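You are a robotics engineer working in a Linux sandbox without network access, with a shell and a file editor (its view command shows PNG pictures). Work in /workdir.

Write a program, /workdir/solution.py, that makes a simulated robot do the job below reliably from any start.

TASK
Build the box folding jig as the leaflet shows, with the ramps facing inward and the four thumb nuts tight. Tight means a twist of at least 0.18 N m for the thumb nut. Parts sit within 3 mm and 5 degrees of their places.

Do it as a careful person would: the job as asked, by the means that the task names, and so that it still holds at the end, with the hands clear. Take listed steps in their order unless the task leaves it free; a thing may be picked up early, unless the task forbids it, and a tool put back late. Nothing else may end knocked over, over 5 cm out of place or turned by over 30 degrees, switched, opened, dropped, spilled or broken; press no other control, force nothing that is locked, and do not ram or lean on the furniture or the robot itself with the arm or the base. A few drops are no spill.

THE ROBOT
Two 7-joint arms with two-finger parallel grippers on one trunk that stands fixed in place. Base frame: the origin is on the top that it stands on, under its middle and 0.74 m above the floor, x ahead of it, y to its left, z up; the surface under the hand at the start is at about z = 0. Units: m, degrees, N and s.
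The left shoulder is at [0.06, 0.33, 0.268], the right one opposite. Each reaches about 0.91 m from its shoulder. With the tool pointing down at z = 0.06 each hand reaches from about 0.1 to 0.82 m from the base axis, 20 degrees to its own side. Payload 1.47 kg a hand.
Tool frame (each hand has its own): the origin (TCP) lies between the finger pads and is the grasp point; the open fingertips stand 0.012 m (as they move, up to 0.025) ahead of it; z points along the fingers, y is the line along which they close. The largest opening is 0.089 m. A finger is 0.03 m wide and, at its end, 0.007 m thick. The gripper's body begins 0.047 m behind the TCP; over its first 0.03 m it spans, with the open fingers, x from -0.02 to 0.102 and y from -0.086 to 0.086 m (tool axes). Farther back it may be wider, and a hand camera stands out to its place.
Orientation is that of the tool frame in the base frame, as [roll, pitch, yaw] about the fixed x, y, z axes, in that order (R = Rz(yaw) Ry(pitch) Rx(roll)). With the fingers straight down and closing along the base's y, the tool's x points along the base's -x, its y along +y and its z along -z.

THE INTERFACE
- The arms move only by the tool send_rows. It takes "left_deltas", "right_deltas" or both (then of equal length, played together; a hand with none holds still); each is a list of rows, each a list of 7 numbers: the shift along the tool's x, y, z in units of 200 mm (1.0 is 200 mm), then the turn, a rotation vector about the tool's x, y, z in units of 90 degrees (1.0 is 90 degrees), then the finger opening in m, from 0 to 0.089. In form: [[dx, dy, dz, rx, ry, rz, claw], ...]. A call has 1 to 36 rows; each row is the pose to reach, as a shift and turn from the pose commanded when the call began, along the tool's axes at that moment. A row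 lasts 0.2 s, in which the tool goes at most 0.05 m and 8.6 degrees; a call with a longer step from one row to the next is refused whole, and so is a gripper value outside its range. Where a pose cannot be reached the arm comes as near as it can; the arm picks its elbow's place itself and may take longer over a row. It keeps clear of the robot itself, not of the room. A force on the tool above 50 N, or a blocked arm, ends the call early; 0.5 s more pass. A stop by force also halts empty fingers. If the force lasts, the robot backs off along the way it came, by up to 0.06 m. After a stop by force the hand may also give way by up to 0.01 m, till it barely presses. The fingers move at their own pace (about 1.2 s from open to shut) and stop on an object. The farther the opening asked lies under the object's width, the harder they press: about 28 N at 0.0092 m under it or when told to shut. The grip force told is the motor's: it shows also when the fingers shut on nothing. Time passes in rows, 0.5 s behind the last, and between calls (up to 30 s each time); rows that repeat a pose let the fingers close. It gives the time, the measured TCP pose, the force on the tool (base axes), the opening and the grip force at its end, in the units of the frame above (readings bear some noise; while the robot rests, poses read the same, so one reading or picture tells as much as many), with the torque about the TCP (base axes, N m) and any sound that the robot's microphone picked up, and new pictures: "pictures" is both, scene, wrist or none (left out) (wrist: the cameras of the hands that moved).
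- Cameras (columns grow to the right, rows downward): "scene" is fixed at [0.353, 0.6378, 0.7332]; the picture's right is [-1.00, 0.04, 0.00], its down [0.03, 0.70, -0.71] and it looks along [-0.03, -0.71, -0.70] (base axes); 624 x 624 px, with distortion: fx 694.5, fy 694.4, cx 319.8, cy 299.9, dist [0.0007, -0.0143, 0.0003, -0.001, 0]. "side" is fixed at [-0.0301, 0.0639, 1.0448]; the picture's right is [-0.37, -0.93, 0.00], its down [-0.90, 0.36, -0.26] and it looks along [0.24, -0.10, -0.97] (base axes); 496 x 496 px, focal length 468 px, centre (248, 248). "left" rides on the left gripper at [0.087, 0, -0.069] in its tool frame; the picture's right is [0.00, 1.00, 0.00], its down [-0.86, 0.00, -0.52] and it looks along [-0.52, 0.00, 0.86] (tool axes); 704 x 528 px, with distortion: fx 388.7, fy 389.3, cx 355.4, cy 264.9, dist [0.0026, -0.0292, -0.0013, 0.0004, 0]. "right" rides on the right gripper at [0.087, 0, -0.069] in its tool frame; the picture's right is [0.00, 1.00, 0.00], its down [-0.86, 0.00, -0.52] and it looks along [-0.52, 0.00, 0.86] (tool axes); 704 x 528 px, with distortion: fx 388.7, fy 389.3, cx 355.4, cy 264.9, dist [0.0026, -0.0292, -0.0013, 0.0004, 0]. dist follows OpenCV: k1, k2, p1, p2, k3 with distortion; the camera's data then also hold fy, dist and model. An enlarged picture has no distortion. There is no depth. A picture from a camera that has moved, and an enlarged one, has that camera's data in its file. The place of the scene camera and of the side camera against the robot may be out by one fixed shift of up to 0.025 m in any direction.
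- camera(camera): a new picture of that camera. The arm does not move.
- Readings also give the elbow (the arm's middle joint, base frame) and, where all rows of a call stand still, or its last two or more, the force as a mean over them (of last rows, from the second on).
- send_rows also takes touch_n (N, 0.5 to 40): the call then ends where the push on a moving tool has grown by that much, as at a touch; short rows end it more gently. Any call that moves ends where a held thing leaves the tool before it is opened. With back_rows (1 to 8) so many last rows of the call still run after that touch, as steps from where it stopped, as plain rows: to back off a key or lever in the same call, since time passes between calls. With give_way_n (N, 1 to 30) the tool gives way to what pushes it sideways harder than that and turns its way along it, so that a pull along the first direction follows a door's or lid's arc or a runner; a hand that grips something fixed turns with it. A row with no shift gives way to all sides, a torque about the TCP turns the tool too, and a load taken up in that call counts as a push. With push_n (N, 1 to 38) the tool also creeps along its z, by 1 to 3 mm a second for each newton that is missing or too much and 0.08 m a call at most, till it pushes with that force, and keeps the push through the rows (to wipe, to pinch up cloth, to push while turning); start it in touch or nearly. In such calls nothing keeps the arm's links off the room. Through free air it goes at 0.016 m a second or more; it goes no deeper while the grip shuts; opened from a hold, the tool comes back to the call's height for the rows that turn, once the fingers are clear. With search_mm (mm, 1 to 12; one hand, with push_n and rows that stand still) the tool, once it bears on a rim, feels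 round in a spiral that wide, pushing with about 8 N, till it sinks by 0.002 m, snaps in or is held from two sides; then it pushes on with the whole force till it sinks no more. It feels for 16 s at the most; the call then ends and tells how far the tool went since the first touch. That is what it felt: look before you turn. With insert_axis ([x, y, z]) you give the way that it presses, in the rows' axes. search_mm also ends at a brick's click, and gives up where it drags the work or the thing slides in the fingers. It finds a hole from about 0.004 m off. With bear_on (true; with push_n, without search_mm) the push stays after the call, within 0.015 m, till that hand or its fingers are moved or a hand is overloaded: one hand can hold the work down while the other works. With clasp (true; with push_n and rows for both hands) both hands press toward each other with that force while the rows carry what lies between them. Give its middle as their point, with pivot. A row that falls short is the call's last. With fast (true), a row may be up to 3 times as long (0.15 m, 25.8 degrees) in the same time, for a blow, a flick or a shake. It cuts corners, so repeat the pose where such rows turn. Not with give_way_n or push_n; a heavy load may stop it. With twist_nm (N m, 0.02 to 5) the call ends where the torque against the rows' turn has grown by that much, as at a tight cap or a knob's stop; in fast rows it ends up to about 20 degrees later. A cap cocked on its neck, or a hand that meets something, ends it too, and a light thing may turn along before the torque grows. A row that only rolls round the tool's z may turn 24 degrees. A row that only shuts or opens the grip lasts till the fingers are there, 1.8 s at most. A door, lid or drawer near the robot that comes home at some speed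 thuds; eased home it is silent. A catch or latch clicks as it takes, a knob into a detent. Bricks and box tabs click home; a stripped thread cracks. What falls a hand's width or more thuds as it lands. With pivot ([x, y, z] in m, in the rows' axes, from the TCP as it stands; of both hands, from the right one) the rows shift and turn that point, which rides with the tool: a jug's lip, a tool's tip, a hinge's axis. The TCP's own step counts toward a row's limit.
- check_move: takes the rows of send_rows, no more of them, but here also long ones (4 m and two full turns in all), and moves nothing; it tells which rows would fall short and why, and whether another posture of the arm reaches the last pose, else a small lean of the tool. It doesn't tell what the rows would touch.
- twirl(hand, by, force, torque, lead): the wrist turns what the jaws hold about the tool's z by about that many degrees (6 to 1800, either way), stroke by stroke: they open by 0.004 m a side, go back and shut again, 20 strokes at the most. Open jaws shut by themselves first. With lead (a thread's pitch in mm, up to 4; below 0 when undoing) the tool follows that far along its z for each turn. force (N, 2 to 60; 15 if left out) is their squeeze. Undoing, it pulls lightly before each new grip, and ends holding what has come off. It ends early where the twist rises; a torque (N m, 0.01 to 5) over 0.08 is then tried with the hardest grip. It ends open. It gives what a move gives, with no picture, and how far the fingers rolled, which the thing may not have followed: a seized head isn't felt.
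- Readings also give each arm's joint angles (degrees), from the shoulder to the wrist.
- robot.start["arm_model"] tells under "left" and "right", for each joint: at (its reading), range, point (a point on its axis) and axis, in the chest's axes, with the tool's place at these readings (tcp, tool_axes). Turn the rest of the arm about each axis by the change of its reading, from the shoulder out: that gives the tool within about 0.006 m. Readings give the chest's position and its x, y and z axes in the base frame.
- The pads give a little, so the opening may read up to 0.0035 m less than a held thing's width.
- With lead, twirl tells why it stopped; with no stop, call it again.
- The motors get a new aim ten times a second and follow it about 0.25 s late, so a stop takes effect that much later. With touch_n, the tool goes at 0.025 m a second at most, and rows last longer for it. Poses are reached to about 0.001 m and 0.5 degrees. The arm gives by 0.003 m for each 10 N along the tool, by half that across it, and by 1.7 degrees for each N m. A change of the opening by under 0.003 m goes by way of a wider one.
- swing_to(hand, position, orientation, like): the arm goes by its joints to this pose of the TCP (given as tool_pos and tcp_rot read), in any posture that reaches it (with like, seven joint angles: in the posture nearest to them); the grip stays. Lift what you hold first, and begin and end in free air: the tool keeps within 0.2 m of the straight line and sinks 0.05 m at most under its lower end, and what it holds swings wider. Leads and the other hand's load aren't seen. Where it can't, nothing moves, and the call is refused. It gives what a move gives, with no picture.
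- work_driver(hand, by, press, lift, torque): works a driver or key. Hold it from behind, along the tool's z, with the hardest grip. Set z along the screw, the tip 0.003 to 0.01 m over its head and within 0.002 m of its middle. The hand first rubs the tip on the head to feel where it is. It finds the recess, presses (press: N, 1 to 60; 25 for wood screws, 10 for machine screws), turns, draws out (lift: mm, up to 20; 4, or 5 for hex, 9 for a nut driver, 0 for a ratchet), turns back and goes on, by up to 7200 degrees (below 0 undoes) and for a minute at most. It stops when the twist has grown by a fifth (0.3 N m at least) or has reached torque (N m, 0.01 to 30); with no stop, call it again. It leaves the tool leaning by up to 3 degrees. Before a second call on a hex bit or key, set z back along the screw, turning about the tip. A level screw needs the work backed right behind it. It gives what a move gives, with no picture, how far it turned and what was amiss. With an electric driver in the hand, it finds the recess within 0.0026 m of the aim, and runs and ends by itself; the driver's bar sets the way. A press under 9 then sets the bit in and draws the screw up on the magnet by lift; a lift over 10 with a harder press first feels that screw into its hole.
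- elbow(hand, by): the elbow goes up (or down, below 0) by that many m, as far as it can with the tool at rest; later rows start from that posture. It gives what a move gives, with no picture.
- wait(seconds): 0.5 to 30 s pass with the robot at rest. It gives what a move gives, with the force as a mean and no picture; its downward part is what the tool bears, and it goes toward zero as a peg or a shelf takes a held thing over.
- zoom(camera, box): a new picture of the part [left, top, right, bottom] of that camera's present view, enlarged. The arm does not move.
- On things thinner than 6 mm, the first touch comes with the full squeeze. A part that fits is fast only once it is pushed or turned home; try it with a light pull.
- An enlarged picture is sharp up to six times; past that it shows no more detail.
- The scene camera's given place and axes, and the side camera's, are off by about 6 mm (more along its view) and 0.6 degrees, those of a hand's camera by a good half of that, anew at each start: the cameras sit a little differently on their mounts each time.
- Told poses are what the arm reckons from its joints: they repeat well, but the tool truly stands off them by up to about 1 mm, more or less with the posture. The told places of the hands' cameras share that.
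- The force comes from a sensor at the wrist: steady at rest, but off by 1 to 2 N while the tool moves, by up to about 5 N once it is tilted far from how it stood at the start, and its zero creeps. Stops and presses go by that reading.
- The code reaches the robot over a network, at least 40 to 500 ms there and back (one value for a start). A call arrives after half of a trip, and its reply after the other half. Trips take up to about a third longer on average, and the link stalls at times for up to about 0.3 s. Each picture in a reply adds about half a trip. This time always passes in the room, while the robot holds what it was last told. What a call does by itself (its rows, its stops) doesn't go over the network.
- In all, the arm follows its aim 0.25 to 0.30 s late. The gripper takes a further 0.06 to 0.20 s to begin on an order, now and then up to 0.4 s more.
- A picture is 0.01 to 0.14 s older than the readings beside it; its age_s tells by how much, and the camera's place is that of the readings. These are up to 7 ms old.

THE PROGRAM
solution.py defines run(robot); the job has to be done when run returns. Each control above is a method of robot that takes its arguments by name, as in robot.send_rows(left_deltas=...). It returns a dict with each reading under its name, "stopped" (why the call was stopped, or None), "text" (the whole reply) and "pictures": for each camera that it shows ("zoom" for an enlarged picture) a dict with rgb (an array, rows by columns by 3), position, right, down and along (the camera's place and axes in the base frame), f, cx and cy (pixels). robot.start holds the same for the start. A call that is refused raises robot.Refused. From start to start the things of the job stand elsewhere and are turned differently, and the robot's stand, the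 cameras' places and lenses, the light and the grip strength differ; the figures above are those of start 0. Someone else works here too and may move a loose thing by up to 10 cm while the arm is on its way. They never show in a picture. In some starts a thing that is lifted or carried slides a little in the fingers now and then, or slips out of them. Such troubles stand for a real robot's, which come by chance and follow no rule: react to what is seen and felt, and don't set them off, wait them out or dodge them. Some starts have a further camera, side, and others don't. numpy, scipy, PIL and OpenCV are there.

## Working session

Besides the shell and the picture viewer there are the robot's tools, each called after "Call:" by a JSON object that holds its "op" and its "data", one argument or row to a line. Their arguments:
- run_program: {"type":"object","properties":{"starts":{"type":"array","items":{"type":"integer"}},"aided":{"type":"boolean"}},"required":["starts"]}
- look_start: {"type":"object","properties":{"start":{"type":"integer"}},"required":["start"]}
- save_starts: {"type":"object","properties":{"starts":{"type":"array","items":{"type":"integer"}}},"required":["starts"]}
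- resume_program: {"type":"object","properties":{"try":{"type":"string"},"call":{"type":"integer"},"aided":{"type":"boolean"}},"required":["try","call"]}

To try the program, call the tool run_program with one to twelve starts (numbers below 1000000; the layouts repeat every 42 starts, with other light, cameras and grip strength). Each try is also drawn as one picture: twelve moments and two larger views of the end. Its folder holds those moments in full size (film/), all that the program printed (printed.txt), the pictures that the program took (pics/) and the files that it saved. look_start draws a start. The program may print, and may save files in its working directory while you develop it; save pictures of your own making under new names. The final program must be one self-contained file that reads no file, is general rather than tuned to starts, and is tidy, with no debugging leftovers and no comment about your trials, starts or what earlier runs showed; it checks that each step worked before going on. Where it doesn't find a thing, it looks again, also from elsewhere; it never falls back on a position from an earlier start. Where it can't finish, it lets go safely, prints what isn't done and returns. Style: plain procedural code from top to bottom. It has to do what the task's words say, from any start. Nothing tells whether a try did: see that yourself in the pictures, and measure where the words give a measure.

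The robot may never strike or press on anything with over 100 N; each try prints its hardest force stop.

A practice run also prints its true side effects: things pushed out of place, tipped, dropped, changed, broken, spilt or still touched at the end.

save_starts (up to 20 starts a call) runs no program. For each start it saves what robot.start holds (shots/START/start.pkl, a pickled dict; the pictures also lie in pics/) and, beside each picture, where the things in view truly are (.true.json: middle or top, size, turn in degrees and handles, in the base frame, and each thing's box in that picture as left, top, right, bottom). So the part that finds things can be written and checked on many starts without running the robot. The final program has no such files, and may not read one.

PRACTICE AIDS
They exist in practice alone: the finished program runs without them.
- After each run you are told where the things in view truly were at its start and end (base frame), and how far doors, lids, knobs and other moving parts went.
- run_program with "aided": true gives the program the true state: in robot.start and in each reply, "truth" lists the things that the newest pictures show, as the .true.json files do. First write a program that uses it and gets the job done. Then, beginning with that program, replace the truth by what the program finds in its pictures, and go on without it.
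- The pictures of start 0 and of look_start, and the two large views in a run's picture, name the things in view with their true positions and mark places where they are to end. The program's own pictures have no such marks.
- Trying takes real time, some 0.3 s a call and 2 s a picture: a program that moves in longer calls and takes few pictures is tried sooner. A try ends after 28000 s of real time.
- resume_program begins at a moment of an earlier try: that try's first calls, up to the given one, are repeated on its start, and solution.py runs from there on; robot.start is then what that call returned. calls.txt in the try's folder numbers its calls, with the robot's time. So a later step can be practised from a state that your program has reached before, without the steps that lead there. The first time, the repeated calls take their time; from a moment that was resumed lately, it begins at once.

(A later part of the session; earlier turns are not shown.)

```bash
cd /workdir && wc -l src/*.py && cat src/1_shapes.py src/2_motion.py
```

```text
  257 src/1_shapes.py
  316 src/2_motion.py
  187 src/3_seeing.py
  258 src/4_finding.py
  131 src/5_grips.py
  463 src/6_job.py
 1612 total
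"""Builds the box folding jig: long fences, short fences, corner clamps, thumb nuts.

Lengths are in millimetres and angles in degrees. A pose is a 4 x 4 matrix.
"""
from itertools import product
from types import SimpleNamespace

import cv2
import numpy as np
from scipy.optimize import least_squares
from scipy.spatial import ConvexHull
from scipy.spatial.transform import Rotation

HANDS = ("left", "right")
OTHER = {"left": "right", "right": "left"}
PARTS = {"long fence": 2, "short fence": 2, "clamp": 4, "nut": 4}
CORNERS = ((1, 1), (-1, 1), (-1, -1), (1, -1))

BOARD_TOP = 8.0
DECK = 28.0
PIN_TOP = 42.0
CLAMP_SEAT = 44.0
THREAD_START = 64.0
STUD_TOP = 72.0
THREAD_LENGTH = 8.0
THREAD_PITCH = 1.25
NUT_TORQUE = 0.26

CAMERA_IN_TOOL = np.array([87.0, 0.0, -69.0])
CAMERA_LEAN = 31.0
WIDE_OPEN = 89.0
PARK_POSTURE = np.array([-40.0, -35.0, 0.0, 125.0, 0.0, 90.0, 0.0])
MOST_CALLS = 1500


class GiveUp(Exception):
    """The job cannot be finished."""


# ---------------------------------------------------------------- poses

def frame(shift=(0, 0, 0), turn=(0, 0, 0)):
    pose = np.eye(4)
    pose[:3, :3] = cv2.Rodrigues(np.radians(np.asarray(turn, float)))[0]
    pose[:3, 3] = shift
    return pose


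def spin(angle):
    return frame(turn=(0, 0, angle))


def raised(pose, height):
    return frame((0, 0, height)) @ pose


def inverse(pose):
    return np.linalg.inv(pose)


def apply(pose, points):
    return np.asarray(points, float) @ pose[:3, :3].T + pose[:3, 3]


def difference(start, end):
    """Shift and turn that lead from one pose to another, in the axes of the first."""
    step = inverse(start) @ end
    return np.r_[step[:3, 3], Rotation.from_matrix(step[:3, :3]).as_rotvec(degrees=True)]


def apart(start, end):
    step = difference(start, end)
    return np.linalg.norm(step[:3]), np.linalg.norm(step[3:])


def tilt_of(pose):
    return np.degrees(np.arccos(np.clip(pose[2, 2], -1, 1)))


def yaw_of(pose):
    return np.degrees(np.arctan2(pose[1, 0], pose[0, 0]))


def unit(vectors):
    return vectors / (np.linalg.norm(vectors, axis=-1, keepdims=True) + 1e-12)


POINT_DOWN = frame(turn=(180, 0, 0))


# ---------------------------------------------------------------- shapes

def solid(corners):
    """A convex body as its corners and its bounding planes."""
    corners = np.array(corners, float)
    return corners, np.unique(ConvexHull(corners).equations.round(6) + 0.0, axis=0)


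def block(x_span, y_span, z_span):
    return solid(list(product(x_span, y_span, z_span)))


def drum(x, y, radius, z_span, sides=12):
    return solid([(x + radius * np.cos(a), y + radius * np.sin(a), z)
                  for a in np.arange(sides) * 2 * np.pi / sides for z in z_span])


def placed(solids, pose):
    return [(apply(pose, corners), planes @ inverse(pose)) for corners, planes in solids]


def edge(*corners, step=2.5):
    """Points along a chain of straight edges, each followed by its direction."""
    rows = []
    for start, end in zip(np.array(corners[:-1], float), np.array(corners[1:], float)):
        count = max(2, int(np.linalg.norm(end - start) / step) - 1)
        rows += [np.r_[start + (end - start) * (k + 1) / (count + 1), unit(end - start)]
                 for k in range(count)]
    return np.array(rows)


def outline(corners, z, step=2.5):
    return edge(*[(x, y, z) for x, y in [*corners, corners[0]]], step=step)


def ring(x, y, z, radius, count):
    a = np.arange(count) * 2 * np.pi / count
    return np.c_[x + radius * np.cos(a), y + radius * np.sin(a), np.full(count, z),
                 -np.sin(a), np.cos(a), np.zeros(count)]


def shape(solids, edges, posts=(), roughness=0.12):
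    """Posts are upright cylinders (x, y, radius, foot, top) whose outline depends on the view."""
    corners = np.vstack([body[0] for body in solids])
    middle = (corners.min(0) + corners.max(0)) / 2
    return SimpleNamespace(solids=solids, edges=np.vstack(edges), posts=posts, corners=corners,
                           middle=middle, roughness=roughness)


def fence_shape(half, height):
    """Origin under the middle of the foot; the ramp faces -y."""
    body = half - 19
    profile = [(15, 16), (15, height), (-1, height), (-15, height - 15), (-15, 16)]
    edges = [outline([(half * sx, 15 * sy) for sx, sy in CORNERS], 0, 3.5)]
    edges += [edge((-body, y, z), (body, y, z), step=3.5) for y, z in profile[1:4]]
    for end in (-1, 1):
        edges.append(edge(*[(end * body, y, z) for y, z in profile + profile[:1]]))
        edges.append(edge((end * body, -15, 16), (end * half, -15, 16),
                          (end * half, 15, 16), (end * body, 15, 16)))
        edges += [edge((end * half, y, 0), (end * half, y, 16)) for y in (-15, 15)]
        edges.append(ring(end * (half - 10), 0, 16, 4.75, 16))
    return shape([block((-half, half), (-15, 15), (0, 16)),
                  solid([(x, y, z) for x in (-body, body)
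                         for y, z in profile[1:4] + [(-15, 0), (15, 0)]])], edges)


def clamp_shape():
    """Origin under the hole; the arms run along -x and -y."""
    plan = [(12, 12), (-42, 12), (-42, -12), (-12, -12), (-12, -42), (12, -42)]
    edges = [outline(plan, 0), outline(plan, 12), ring(0, 0, 12, 4.85, 20)]
    edges += [edge((x, y, 0), (x, y, 12)) for x, y in plan]
    return shape([block((-42, 12), (-12, 12), (0, 12)), block((-12, 12), (-42, 12), (0, 12))], edges)


def nut_shape():
    """A knurled disc on a low boss."""
    edges = [ring(0, 0, 3, 14.55, 79), ring(0, 0, 14, 14.55, 79), ring(0, 0, 14, 4.15, 28)]
    return shape([drum(0, 0, 14.65, (3, 14), 36), drum(0, 0, 8, (0, 3))], edges, [(0, 0, 14.9, 3, 14)], 0.4)


def base_shape():
    """Origin on the table under the middle; x runs along the long fences."""
    solids = [block((-130, 130), (-110, 110), (0, DECK - 0.7))]
    edges = [outline([(130 * sx, 110 * sy) for sx, sy in CORNERS], DECK - 0.7, 6),
             outline([(80 * sx, 60 * sy) for sx, sy in CORNERS], DECK + 1.2, 3)]
    posts = []
    for sx, sy in CORNERS:
        for x, y in ((65 * sx, 78 * sy), (98 * sx, 45 * sy)):
            solids.append(drum(x, y, 4, (DECK, PIN_TOP), 6))
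            edges.append(ring(x, y, PIN_TOP, 2.8, 8))
        x, y = 101 * sx, 81 * sy
        solids += [drum(x, y, 12, (DECK, CLAMP_SEAT)), drum(x, y, 3.9, (CLAMP_SEAT, STUD_TOP), 8)]
        edges += [ring(x, y, CLAMP_SEAT, 11.9, 16), ring(x, y, STUD_TOP, 3, 10)]
        posts.append((x, y, 3.95, CLAMP_SEAT + 4, STUD_TOP - 2))
    return shape(solids, edges, posts, roughness=0.2)


def board_shape():
    return shape([block((-140, 140), (-90, 90), (0, BOARD_TOP))],
                 [outline([(140 * sx, 90 * sy) for sx, sy in CORNERS], z, 8) for z in (0, BOARD_TOP)],
                 roughness=0.6)


SHEET = frame(turn=(0, -60, 0))
DRAWINGS = [(193, 150, 28, 40), (193, 50, 28, 40), (193, -50, 28, 40), (193, -150, 28, 40),
            (57, 150, 28, 40), (75, 25, 45, 62), (71, -127, 58, 70), (291, 78, 14, 130)]


def leaflet_shape():
    """Origin under the sheet's lower edge. In the frame SHEET, x runs up the sheet; DRAWINGS are
    the middles and half sizes of what is printed there."""
    edges = [edge(*apply(SHEET, [(x + dx * sx, y + dy * sy, 0) for sx, sy in CORNERS + CORNERS[:1]]), step=8)
             for x, y, dx, dy in ((157, 0, 151, 210), (71, -127, 51, 61))]
    return shape([solid([(x, y, z) for x, z in ((0, 0), (196, 0), (160, 267), (154, 267))
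                         for y in (-210, 210)])], edges, roughness=1.0)


SHAPES = {"long fence": fence_shape(75, 52), "short fence": fence_shape(55, 44), "clamp": clamp_shape(),
          "nut": nut_shape(), "base": base_shape(), "board": board_shape(), "leaflet": leaflet_shape()}

SEATS = {
    "long fence": [frame((0, 78, DECK)), frame((0, -78, DECK), (0, 0, 180))],
    "short fence": [frame((98, 0, DECK), (0, 0, -90)), frame((-98, 0, DECK), (0, 0, 90))],
    "clamp": [frame((101 * sx, 81 * sy, CLAMP_SEAT), (0, 0, 90 * k))
              for k, (sx, sy) in enumerate(CORNERS)],
    "nut": [frame((101 * sx, 81 * sy, THREAD_START)) for sx, sy in CORNERS],
}

TRUNK = [block((-110, 75), (-28, 28), (85, 112)), drum(0, 0, 50, (0, 85)),
         solid([(x + dx, dy, z) for x, z in ((0, 112), (-110, 760)) for dx, dy in product((-18, 18), repeat=2)])]
TRUNK += [drum(60, y, radius, (0, top)) for y in (-330, 330) for radius, top in ((66, 14), (46, 200))]

# The wall ahead, its shelf and the wall to the left, from the corner where they meet the table.
ROOM = [block((0, 300), (-2500, 300), (0, 1500)), block((-260, 0), (-2500, 0), (740, 1500)),
        block((-2000, 0), (0, 300), (0, 1500))]


def fingertip_lead(opening):
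    """How far the fingertips stand ahead of the TCP; the fingers swing on 55 mm links."""
    return np.sqrt(55 ** 2 - (opening / 2 - 9) ** 2) - 30


FINGER_PROFILE = ((0, 7), (6, 7), (12, 11), (21, 11), (30, 12), (38, 16), (47, 24), (56, 34), (70, 42))


def finger_points(opening):
    """Points on both fingers and their links, in the tool frame."""
    return np.array([(x, side * (opening / 2 + share * thick), fingertip_lead(opening) - back)
                     for side in (-1, 1) for back, thick in FINGER_PROFILE
                     for share in (0, 1) for x in (-15, -5, 5, 15)])


HAND_BALLS = np.array([(0, y, -66, 21) for y in (-48, -24, 0, 24, 48)]
                      + [(0, y, z, 39) for y in (-16, 16) for z in (-100, -125)]
                      + [(0, 0, z, 44) for z in (-155, -185, -215, -245, -270)]
                      + [(89, 0, -76, 24), (68, 0, -98, 20), (46, 0, -115, 20)], float)

# Balls that cover an arm: the place along the link, the place along its joint's axis, the radius.
COLUMN_BALLS = ((200, 0, 48), (130, 0, 48), (65, 0, 56))
UPPER_ARM_BALLS = ((0, 0, 66), (0, 62, 54), (85, 62, 52), (150, 0, 58), (150, 55, 50), (220, 0, 56))
ELBOW_BALLS = ((0, -50, 56), (0, 32, 56))
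FOREARM_BALLS = ((290, 0, 58), (230, 0, 50), (170, -15, 48))
WRIST_BALLS = ((115, -45, 42), (60, -50, 44), (0, -40, 54), (0, 35, 54))
ELBOW = len(COLUMN_BALLS + UPPER_ARM_BALLS)
WRIST = ELBOW + len(ELBOW_BALLS + FOREARM_BALLS)
HAND = WRIST + len(WRIST_BALLS)
OWN_MARGIN = 10.0


# ---------------------------------------------------------------- the arms and their room

def read_arm(start, hand):
    model = start["arm_model"][hand]
    chest = 1000 * np.array(start["chest position"])
    tool = frame(1000 * np.array(model["tcp"]) + chest)
    tool[:3, :3] = Rotation.from_matrix(np.array(model["tool_axes"]).T).as_matrix()
    axes = unit(np.array(model["axis"], float))
    limits = np.array(model["range"], float)
    return SimpleNamespace(at=np.array(model["at"]), low=limits[:, 0] + 3, high=limits[:, 1] - 3,
                           points=1000 * np.array(model["point"]) + chest, axes=axes, tool=tool, side=np.sign(axes[0, 2]),
                           skews=np.array([np.cross(np.eye(3), axis) for axis in axes]))


def arm_at(arm, postures):
    """Tool poses, joint points and joint axes for a batch of postures."""
    angles = np.radians(np.atleast_2d(postures) - arm.at)[..., None, None]
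    turns = np.eye(3) + np.sin(angles) * arm.skews + (1 - np.cos(angles)) * (arm.skews @ arm.skews)
    links = np.tile(np.eye(4), (len(angles), 7, 1, 1))
    links[..., :3, :3] = turns
    links[..., :3, 3] = arm.points - np.einsum("njab,jb->nja", turns, arm.points)
    for joint in range(1, 7):
        links[:, joint] = links[:, joint - 1] @ links[:, joint]
    points = np.einsum("njab,jb->nja", links[..., :3, :3], arm.points) + links[..., :3, 3]
    return links[:, 6] @ arm.tool, points, np.einsum("njab,jb->nja", links[..., :3, :3], arm.axes)


def solve_arm(arm, targets, seeds, rounds=14, free_wrist=0):
    """Postures near the seeds that put the tool at the targets, and which of them do."""
    targets, postures = np.array(targets), np.array(seeds, float)
    for turn in range(rounds):
        tools, points, axes = arm_at(arm, postures)
        twist = Rotation.from_matrix(targets[:, :3, :3] @ tools[:, :3, :3].transpose(0, 2, 1))
        error = np.c_[targets[:, :3, 3] - tools[:, :3, 3], 250 * twist.as_rotvec()]
        levers = np.concatenate([np.cross(axes, tools[:, None, :3, 3] - points), 250 * axes], axis=2)
        damping = (25 + 0.02 * (error ** 2).sum(1))[:, None, None] * np.eye(6)
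        for _ in range(2):
            pull = np.linalg.solve(levers.transpose(0, 2, 1) @ levers + damping, error[..., None])
            step = np.degrees(levers @ pull)[..., 0]
            levers[((postures <= arm.low) & (step < 0)) | ((postures >= arm.high) & (step > 0))] = 0
        postures += step * np.minimum(1, 25 / (np.abs(step).max(1, keepdims=True) + 1e-9))
        if turn < free_wrist:
            rest = np.degrees((twist.as_rotvec() * axes[:, 6]).sum(1))
            postures[:, 6] = (postures[:, 6] + 0.6 * rest + 180) % 360 - 180
        postures = np.clip(postures, arm.low, arm.high)
    return postures, np.linalg.norm(error, axis=1) < 1


def arm_balls(arm, postures):
    """Centres and radii of balls that cover the arm from its foot to its hand, without the fingers."""
    tools, points, axes = arm_at(arm, postures)
    links = ((1, np.array((0, 0, -1)), COLUMN_BALLS), (1, arm.side * axes[:, 2], UPPER_ARM_BALLS),
             (3, 0, ELBOW_BALLS), (5, -arm.side * axes[:, 4], FOREARM_BALLS + WRIST_BALLS))
    centres = [points[:, joint] + along * direction + aside * arm.side * axes[:, joint]
               for joint, direction, balls in links for along, aside, _ in balls]
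    radii = [radius for _, _, balls in links for _, _, radius in balls]
    return np.hstack([np.stack(centres, axis=1), spread(tools, HAND_BALLS[:, :3])]), np.r_[radii, HAND_BALLS[:, 3]]


def gap_to(solids, points, radii=0.0):
    """Least distance from the solids for each batch of points or balls, counted up to 40 mm."""
    radii = np.broadcast_to(radii, points.shape[1:2])
    low, high = points.min(1) - radii.max() - 40, points.max(1) + radii.max() + 40
    gaps = np.full(len(points), 40.0)
    for corners, planes in solids:
        near = ((low < corners.max(0)) & (high > corners.min(0))).all(1)
        if near.any():
            distance = (points[near] @ planes[:, :3].T + planes[:, 3]).max(2) - radii
            gaps[near] = np.minimum(gaps[near], distance.min(1))
    return gaps


def spread(poses, points):
    poses = np.asarray(poses)
    return np.einsum("nab,kb->nka", poses[:, :3, :3], points) + poses[:, None, :3, 3]


def pose_of(job, part):
    if part.hand:
        return tool_pose(job, part.hand) @ part.pose
    return part.pose if part.seat is None else job.base @ part.pose


def obstacles(job, without=None):
    solids = TRUNK + placed(ROOM, frame(job.corner)) + job.leaflet + job.boards
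    if job.base is not None:
        solids = solids + placed(SHAPES["base"].solids, job.base)
    for part in job.parts:
        if part is not without:
            solids = solids + placed(SHAPES[part.kind].solids, pose_of(job, part))
    return solids


def held_by(job, hand):
    return next((part for part in job.parts if part.hand == hand), None)


def ball_gap(first, first_radii, second, second_radii):
    distance = np.linalg.norm(first[:, :, None] - second[:, None], axis=3)
    return (distance - first_radii[:, None] - second_radii).min((1, 2))


def arm_gaps(job, hand, postures, solids, other_posture):
    """Room between the arm (without its fingers) and the solids, the table, itself and the other arm."""
    centres, radii = arm_balls(job.arms[hand], postures)
    gaps = [gap_to(solids, centres[:, ELBOW:], radii[ELBOW:]), (centres[:, ELBOW:, 2] - radii[ELBOW:]).min(1),
            ball_gap(centres[:, WRIST:], radii[WRIST:], centres[:, :ELBOW - 1], radii[:ELBOW - 1]) - OWN_MARGIN]
    if other_posture is not None:
        other, _ = arm_balls(job.arms[OTHER[hand]], other_posture)
        gaps.append(ball_gap(centres, radii, other, radii) - OWN_MARGIN)
    return np.array(gaps)


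def strain(arm, postures):
    """How awkward postures are: near the joints' limits, twisted, or stretched out."""
    room = np.minimum(postures - arm.low, arm.high - postures)
    return ((np.clip(1 - room / 18, 0, 1) ** 2).sum(1) * 2 + np.abs(postures[:, [2, 4]]).sum(1) / 70
            + np.clip((55 - postures[:, 3]) / 12, 0, None) + np.clip((-60 - postures[:, 1]) / 15, 0, None))


def reach_options(job, hand, entries, ends, solids, other_posture=PARK_POSTURE):
    """For each pair of poses: cost and entry posture of the best way to go straight between them."""
    arm, count = job.arms[hand], len(entries)
    if not count:
        return np.zeros(0), np.zeros((0, 7))
    entries, ends = np.array(entries), np.array(ends)
    offset = entries[:, :3, 3] - 200 * entries[:, :3, 2] - arm.points[0]
    bearing = np.degrees(np.arctan2(offset[:, 1], offset[:, 0])) * arm.side
    styles = np.array([(0, -10, 0, 125, 0, 60, 0), (-45, -10, 50, 135, 10, 55, 0),
                       (45, -10, -50, 135, -10, 55, 0), (-95, 45, 105, 160, -65, 50, 0),
                       (95, 45, -105, 160, 65, 50, 0), (0, 20, 0, 165, 140, 10, 0),
                       (0, 20, 0, 165, -140, 10, 0)], float)
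    seeds = np.tile(styles, (count, 1, 1))
    seeds[..., 0] += bearing[:, None]
    first, good = solve_arm(arm, entries.repeat(len(styles), 0), seeds.reshape(-1, 7), 28, 12)
    last, arrives = solve_arm(arm, ends.repeat(len(styles), 0), first, 9)
    good &= arrives & (np.abs(last - first).max(1) < 50)
    costs = np.full(len(good), np.inf)
    if good.any():
        gap = np.minimum(arm_gaps(job, hand, first[good], solids, other_posture),
                         arm_gaps(job, hand, last[good], solids, other_posture)).min(0)
        cost = (np.maximum(strain(arm, first[good]), strain(arm, last[good]))
                + np.abs(first[good] - posture_of(job, hand)).max(1) / 150
                + 4 * np.clip(1 - gap / 30, 0, 1) ** 2)
        costs[good] = np.where(gap > 4, cost, np.inf)
    for refused_hand, posture in job.refused:
        if refused_hand == hand:
            costs[np.abs(first - posture).max(1) < 12] += 30
    best = costs.reshape(count, -1).argmin(1) + np.arange(count) * len(styles)
    return costs[best], first[best]


# ---------------------------------------------------------------- moving

def call(job, name, **arguments):
    job.calls += 1
    if job.calls == MOST_CALLS:
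        raise GiveUp("too many attempts were needed")
    reply = getattr(job.robot, name)(**arguments)
    if "left_tool_pos" in reply:
        job.reading = reply
    return reply


def tool_pose(job, hand):
    pose = frame(1000 * np.array(job.reading[hand + "_tool_pos"]))
    pose[:3, :3] = Rotation.from_euler("xyz", job.reading[hand + "_tcp_rot"], degrees=True).as_matrix()
    return pose


def posture_of(job, hand):
    return np.array(job.reading[hand + "_joint angles"], float)


def opening_of(job, hand):
    return 1000 * job.reading[hand + "_width"]


def send(job, hand, steps, **options):
    """Plays shifts and turns from the present aim and keeps track of the new aim."""
    rows = [[*(np.asarray(step) / [200, 200, 200, 90, 90, 90]).tolist(), float(job.claw[hand]) / 1000]
            for step in steps]
    reply = call(job, "send_rows", **{hand + "_deltas": rows}, **options)
    job.aim[hand] = job.aim[hand] @ frame(steps[-1][:3], steps[-1][3:])
    shift, turn = apart(job.aim[hand], tool_pose(job, hand))
    arrived = not reply["stopped"] and shift < 3 and turn < 2
    if not arrived or "push_n" in options:
        job.aim[hand] = tool_pose(job, hand)
    return arrived


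def glide(job, hand, target, stride=25.0, **options):
    """Moves the tool straight to a pose and tells whether it got there."""
    whole = difference(job.aim[hand], target)
    count = np.ceil(max(np.linalg.norm(whole[:3]) / stride, np.linalg.norm(whole[3:]) / 7))
    count = int(np.clip(count, 1, 35))
    return send(job, hand, [whole * min(1, (k + 1) / count) for k in range(count + 1)], **options)


def set_claw(job, hand, opening):
    job.claw[hand] = np.clip(opening, 0, WIDE_OPEN)
    send(job, hand, np.zeros((2, 6)))


def between(start, end):
    count = int(np.abs(end - start).max() / 3) + 2
    return np.linspace(start, end, count)


def swing_gaps(job, hand, postures, solids):
    """The least of each of the arm's gaps over some postures, and the same for its fingers and its load."""
    points = finger_points(opening_of(job, hand))[::3]
    load = held_by(job, hand)
    if load:
        points = np.vstack([points, apply(load.pose, SHAPES[load.kind].edges[::4, :3])])
    points = spread(arm_at(job.arms[hand], postures)[0], points)
    return np.r_[gap_to(solids, points).min(), points[..., 2].min(),
                 arm_gaps(job, hand, postures, solids, posture_of(job, OTHER[hand])).min(1)]


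def routes(job, hand, goal):
    """Yields chains of postures that lead clear of everything to the goal, plain ones first."""
    arm, start = job.arms[hand], posture_of(job, hand)
    solids, ends = obstacles(job, held_by(job, hand)), np.array([start, goal])
    margins = np.minimum(18, swing_gaps(job, hand, ends, solids) - 2)
    tools = arm_at(arm, ends)[0]
    firsts, lasts = [[]], [[]]
    for shift in ((0, 0, 60), (0, 0, 140), (-70, 0, 100), (70, 0, 100), (70, 0, 20), (0, 0, 230)):
        postures, reached = solve_arm(arm, frame(shift) @ tools, ends)
        for detours, posture, good in zip((firsts, lasts), postures, reached & (tools[:, 2, 3] + shift[2] < 430)):
            detours += [[posture]] * int(good)
    middles = [[]] + [[np.r_[bearing, PARK_POSTURE[1:6], (start[6] + goal[6]) / 2]]
                      for bearing in ((start[0] + goal[0]) / 2, start[0], goal[0], 0)]
    chains = [np.array([start, *first, *middle, *last, goal]) for first, middle, last in product(firsts, middles, lasts)]
    passable = {}
    for chain in sorted(chains, key=lambda chain: (np.abs(np.diff(chain[:, :6], axis=0)).max(1) + 10).sum()):
        for a, b in zip(chain, chain[1:]):
            if (*a, *b) not in passable:
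                downward = arm_at(arm, between(a, b))[0][:, 2, 2].max() < max(-0.25, tools[:, 2, 2].max() + 0.1)
                passable[(*a, *b)] = downward and (swing_gaps(job, hand, between(a, b), solids) >= margins).all()
            if not passable[(*a, *b)]:
                break
        else:
            yield chain


def legs(job, hand, start, end, depth=0):
    """Cuts a swing into pieces in which the tool stays near the straight line and a load tips little."""
    tools = arm_at(job.arms[hand], np.linspace(start, end, 9))[0]
    path, tips = tools[:, :3, 3], held_by(job, hand) and (tools[:, 2, :3] @ tools[0, 2, :3]).min() < 0.88
    bow = np.linalg.norm(path - np.linspace(path[0], path[-1], 9), axis=1).max()
    sag = min(path[0, 2], path[-1, 2]) - path[:, 2].min()
    if depth >= 3 or (bow < 90 and sag < 25 and np.abs(end - start)[:6].max() < 100 and not tips):
        return [end]
    middle = (start + end) / 2
    return legs(job, hand, start, middle, depth + 1) + legs(job, hand, middle, end, depth + 1)


def swing(job, hand, posture, pose=None):
    pose = arm_at(job.arms[hand], posture)[0][0] if pose is None else pose
    try:
        reply = call(job, "swing_to", hand=hand, position=(pose[:3, 3] / 1000).tolist(), like=posture.tolist(),
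                     orientation=Rotation.from_matrix(pose[:3, :3]).as_euler("xyz", degrees=True).tolist())
    except job.robot.Refused:
        return False
    arrived = not reply["stopped"] and apart(pose, tool_pose(job, hand))[0] < 4
    job.aim[hand] = pose if arrived else tool_pose(job, hand)
    return arrived and not has_slipped(job, hand)


def has_slipped(job, hand):
    part = held_by(job, hand)
    return part is not None and opening_of(job, hand) < 9


def travel(job, hand, goal, pose=None, clear_other=True):
    """Takes the arm through free air to a posture; the other arm makes way if it has to."""
    other = OTHER[hand]
    mine, radii = arm_balls(job.arms[hand], between(posture_of(job, hand), goal))
    theirs, _ = arm_balls(job.arms[other], posture_of(job, other))
    crowded = clear_other and ball_gap(mine, radii, theirs, radii).min() < 90
    chain = None if crowded else next(routes(job, hand, goal), None)
    if chain is None and clear_other:
        park(job, other)
        chain = next(routes(job, hand, goal), None)
    if chain is not None:
        stops = [stop for a, b in zip(chain, chain[1:]) for stop in legs(job, hand, a, b)]
        if all(swing(job, hand, stop) for stop in stops[:-1]) and swing(job, hand, goal, pose):
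            return True
    if not has_slipped(job, hand):
        job.refused.append((hand, goal))
    return False


def park(job, hand):
    now = posture_of(job, hand)
    goal = np.r_[PARK_POSTURE[:6], np.clip(now[6], -150, 150)]
    return np.abs(now - goal).max() < 12 or travel(job, hand, goal, clear_other=False)


def go_and_face(job, hands, point, distance, leans=(8, 20), bearings=range(0, 360, 30)):
    """Points a hand's camera at a point from above and returns that hand, or None."""
    sight = frame(CAMERA_IN_TOOL, (0, -CAMERA_LEAN, 0)) @ frame((0, 0, distance))
    poses = [frame(point, (0, 0, bearing)) @ POINT_DOWN @ frame(turn=(0, -lean, 0)) @ inverse(sight)
             for lean in leans for bearing in bearings]
    choices = []
    for hand in hands:
        costs, postures = reach_options(job, hand, poses, poses, obstacles(job, held_by(job, hand)))
        costs += np.repeat(np.arange(len(leans)), len(bearings))
        choices += [(cost, hand, posture, pose) for cost, posture, pose in zip(costs, postures, poses) if cost < 20]
    for _, hand, posture, pose in sorted(choices, key=lambda choice: choice[0])[:3]:
        if travel(job, hand, posture, pose):
            return hand
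    return None
```

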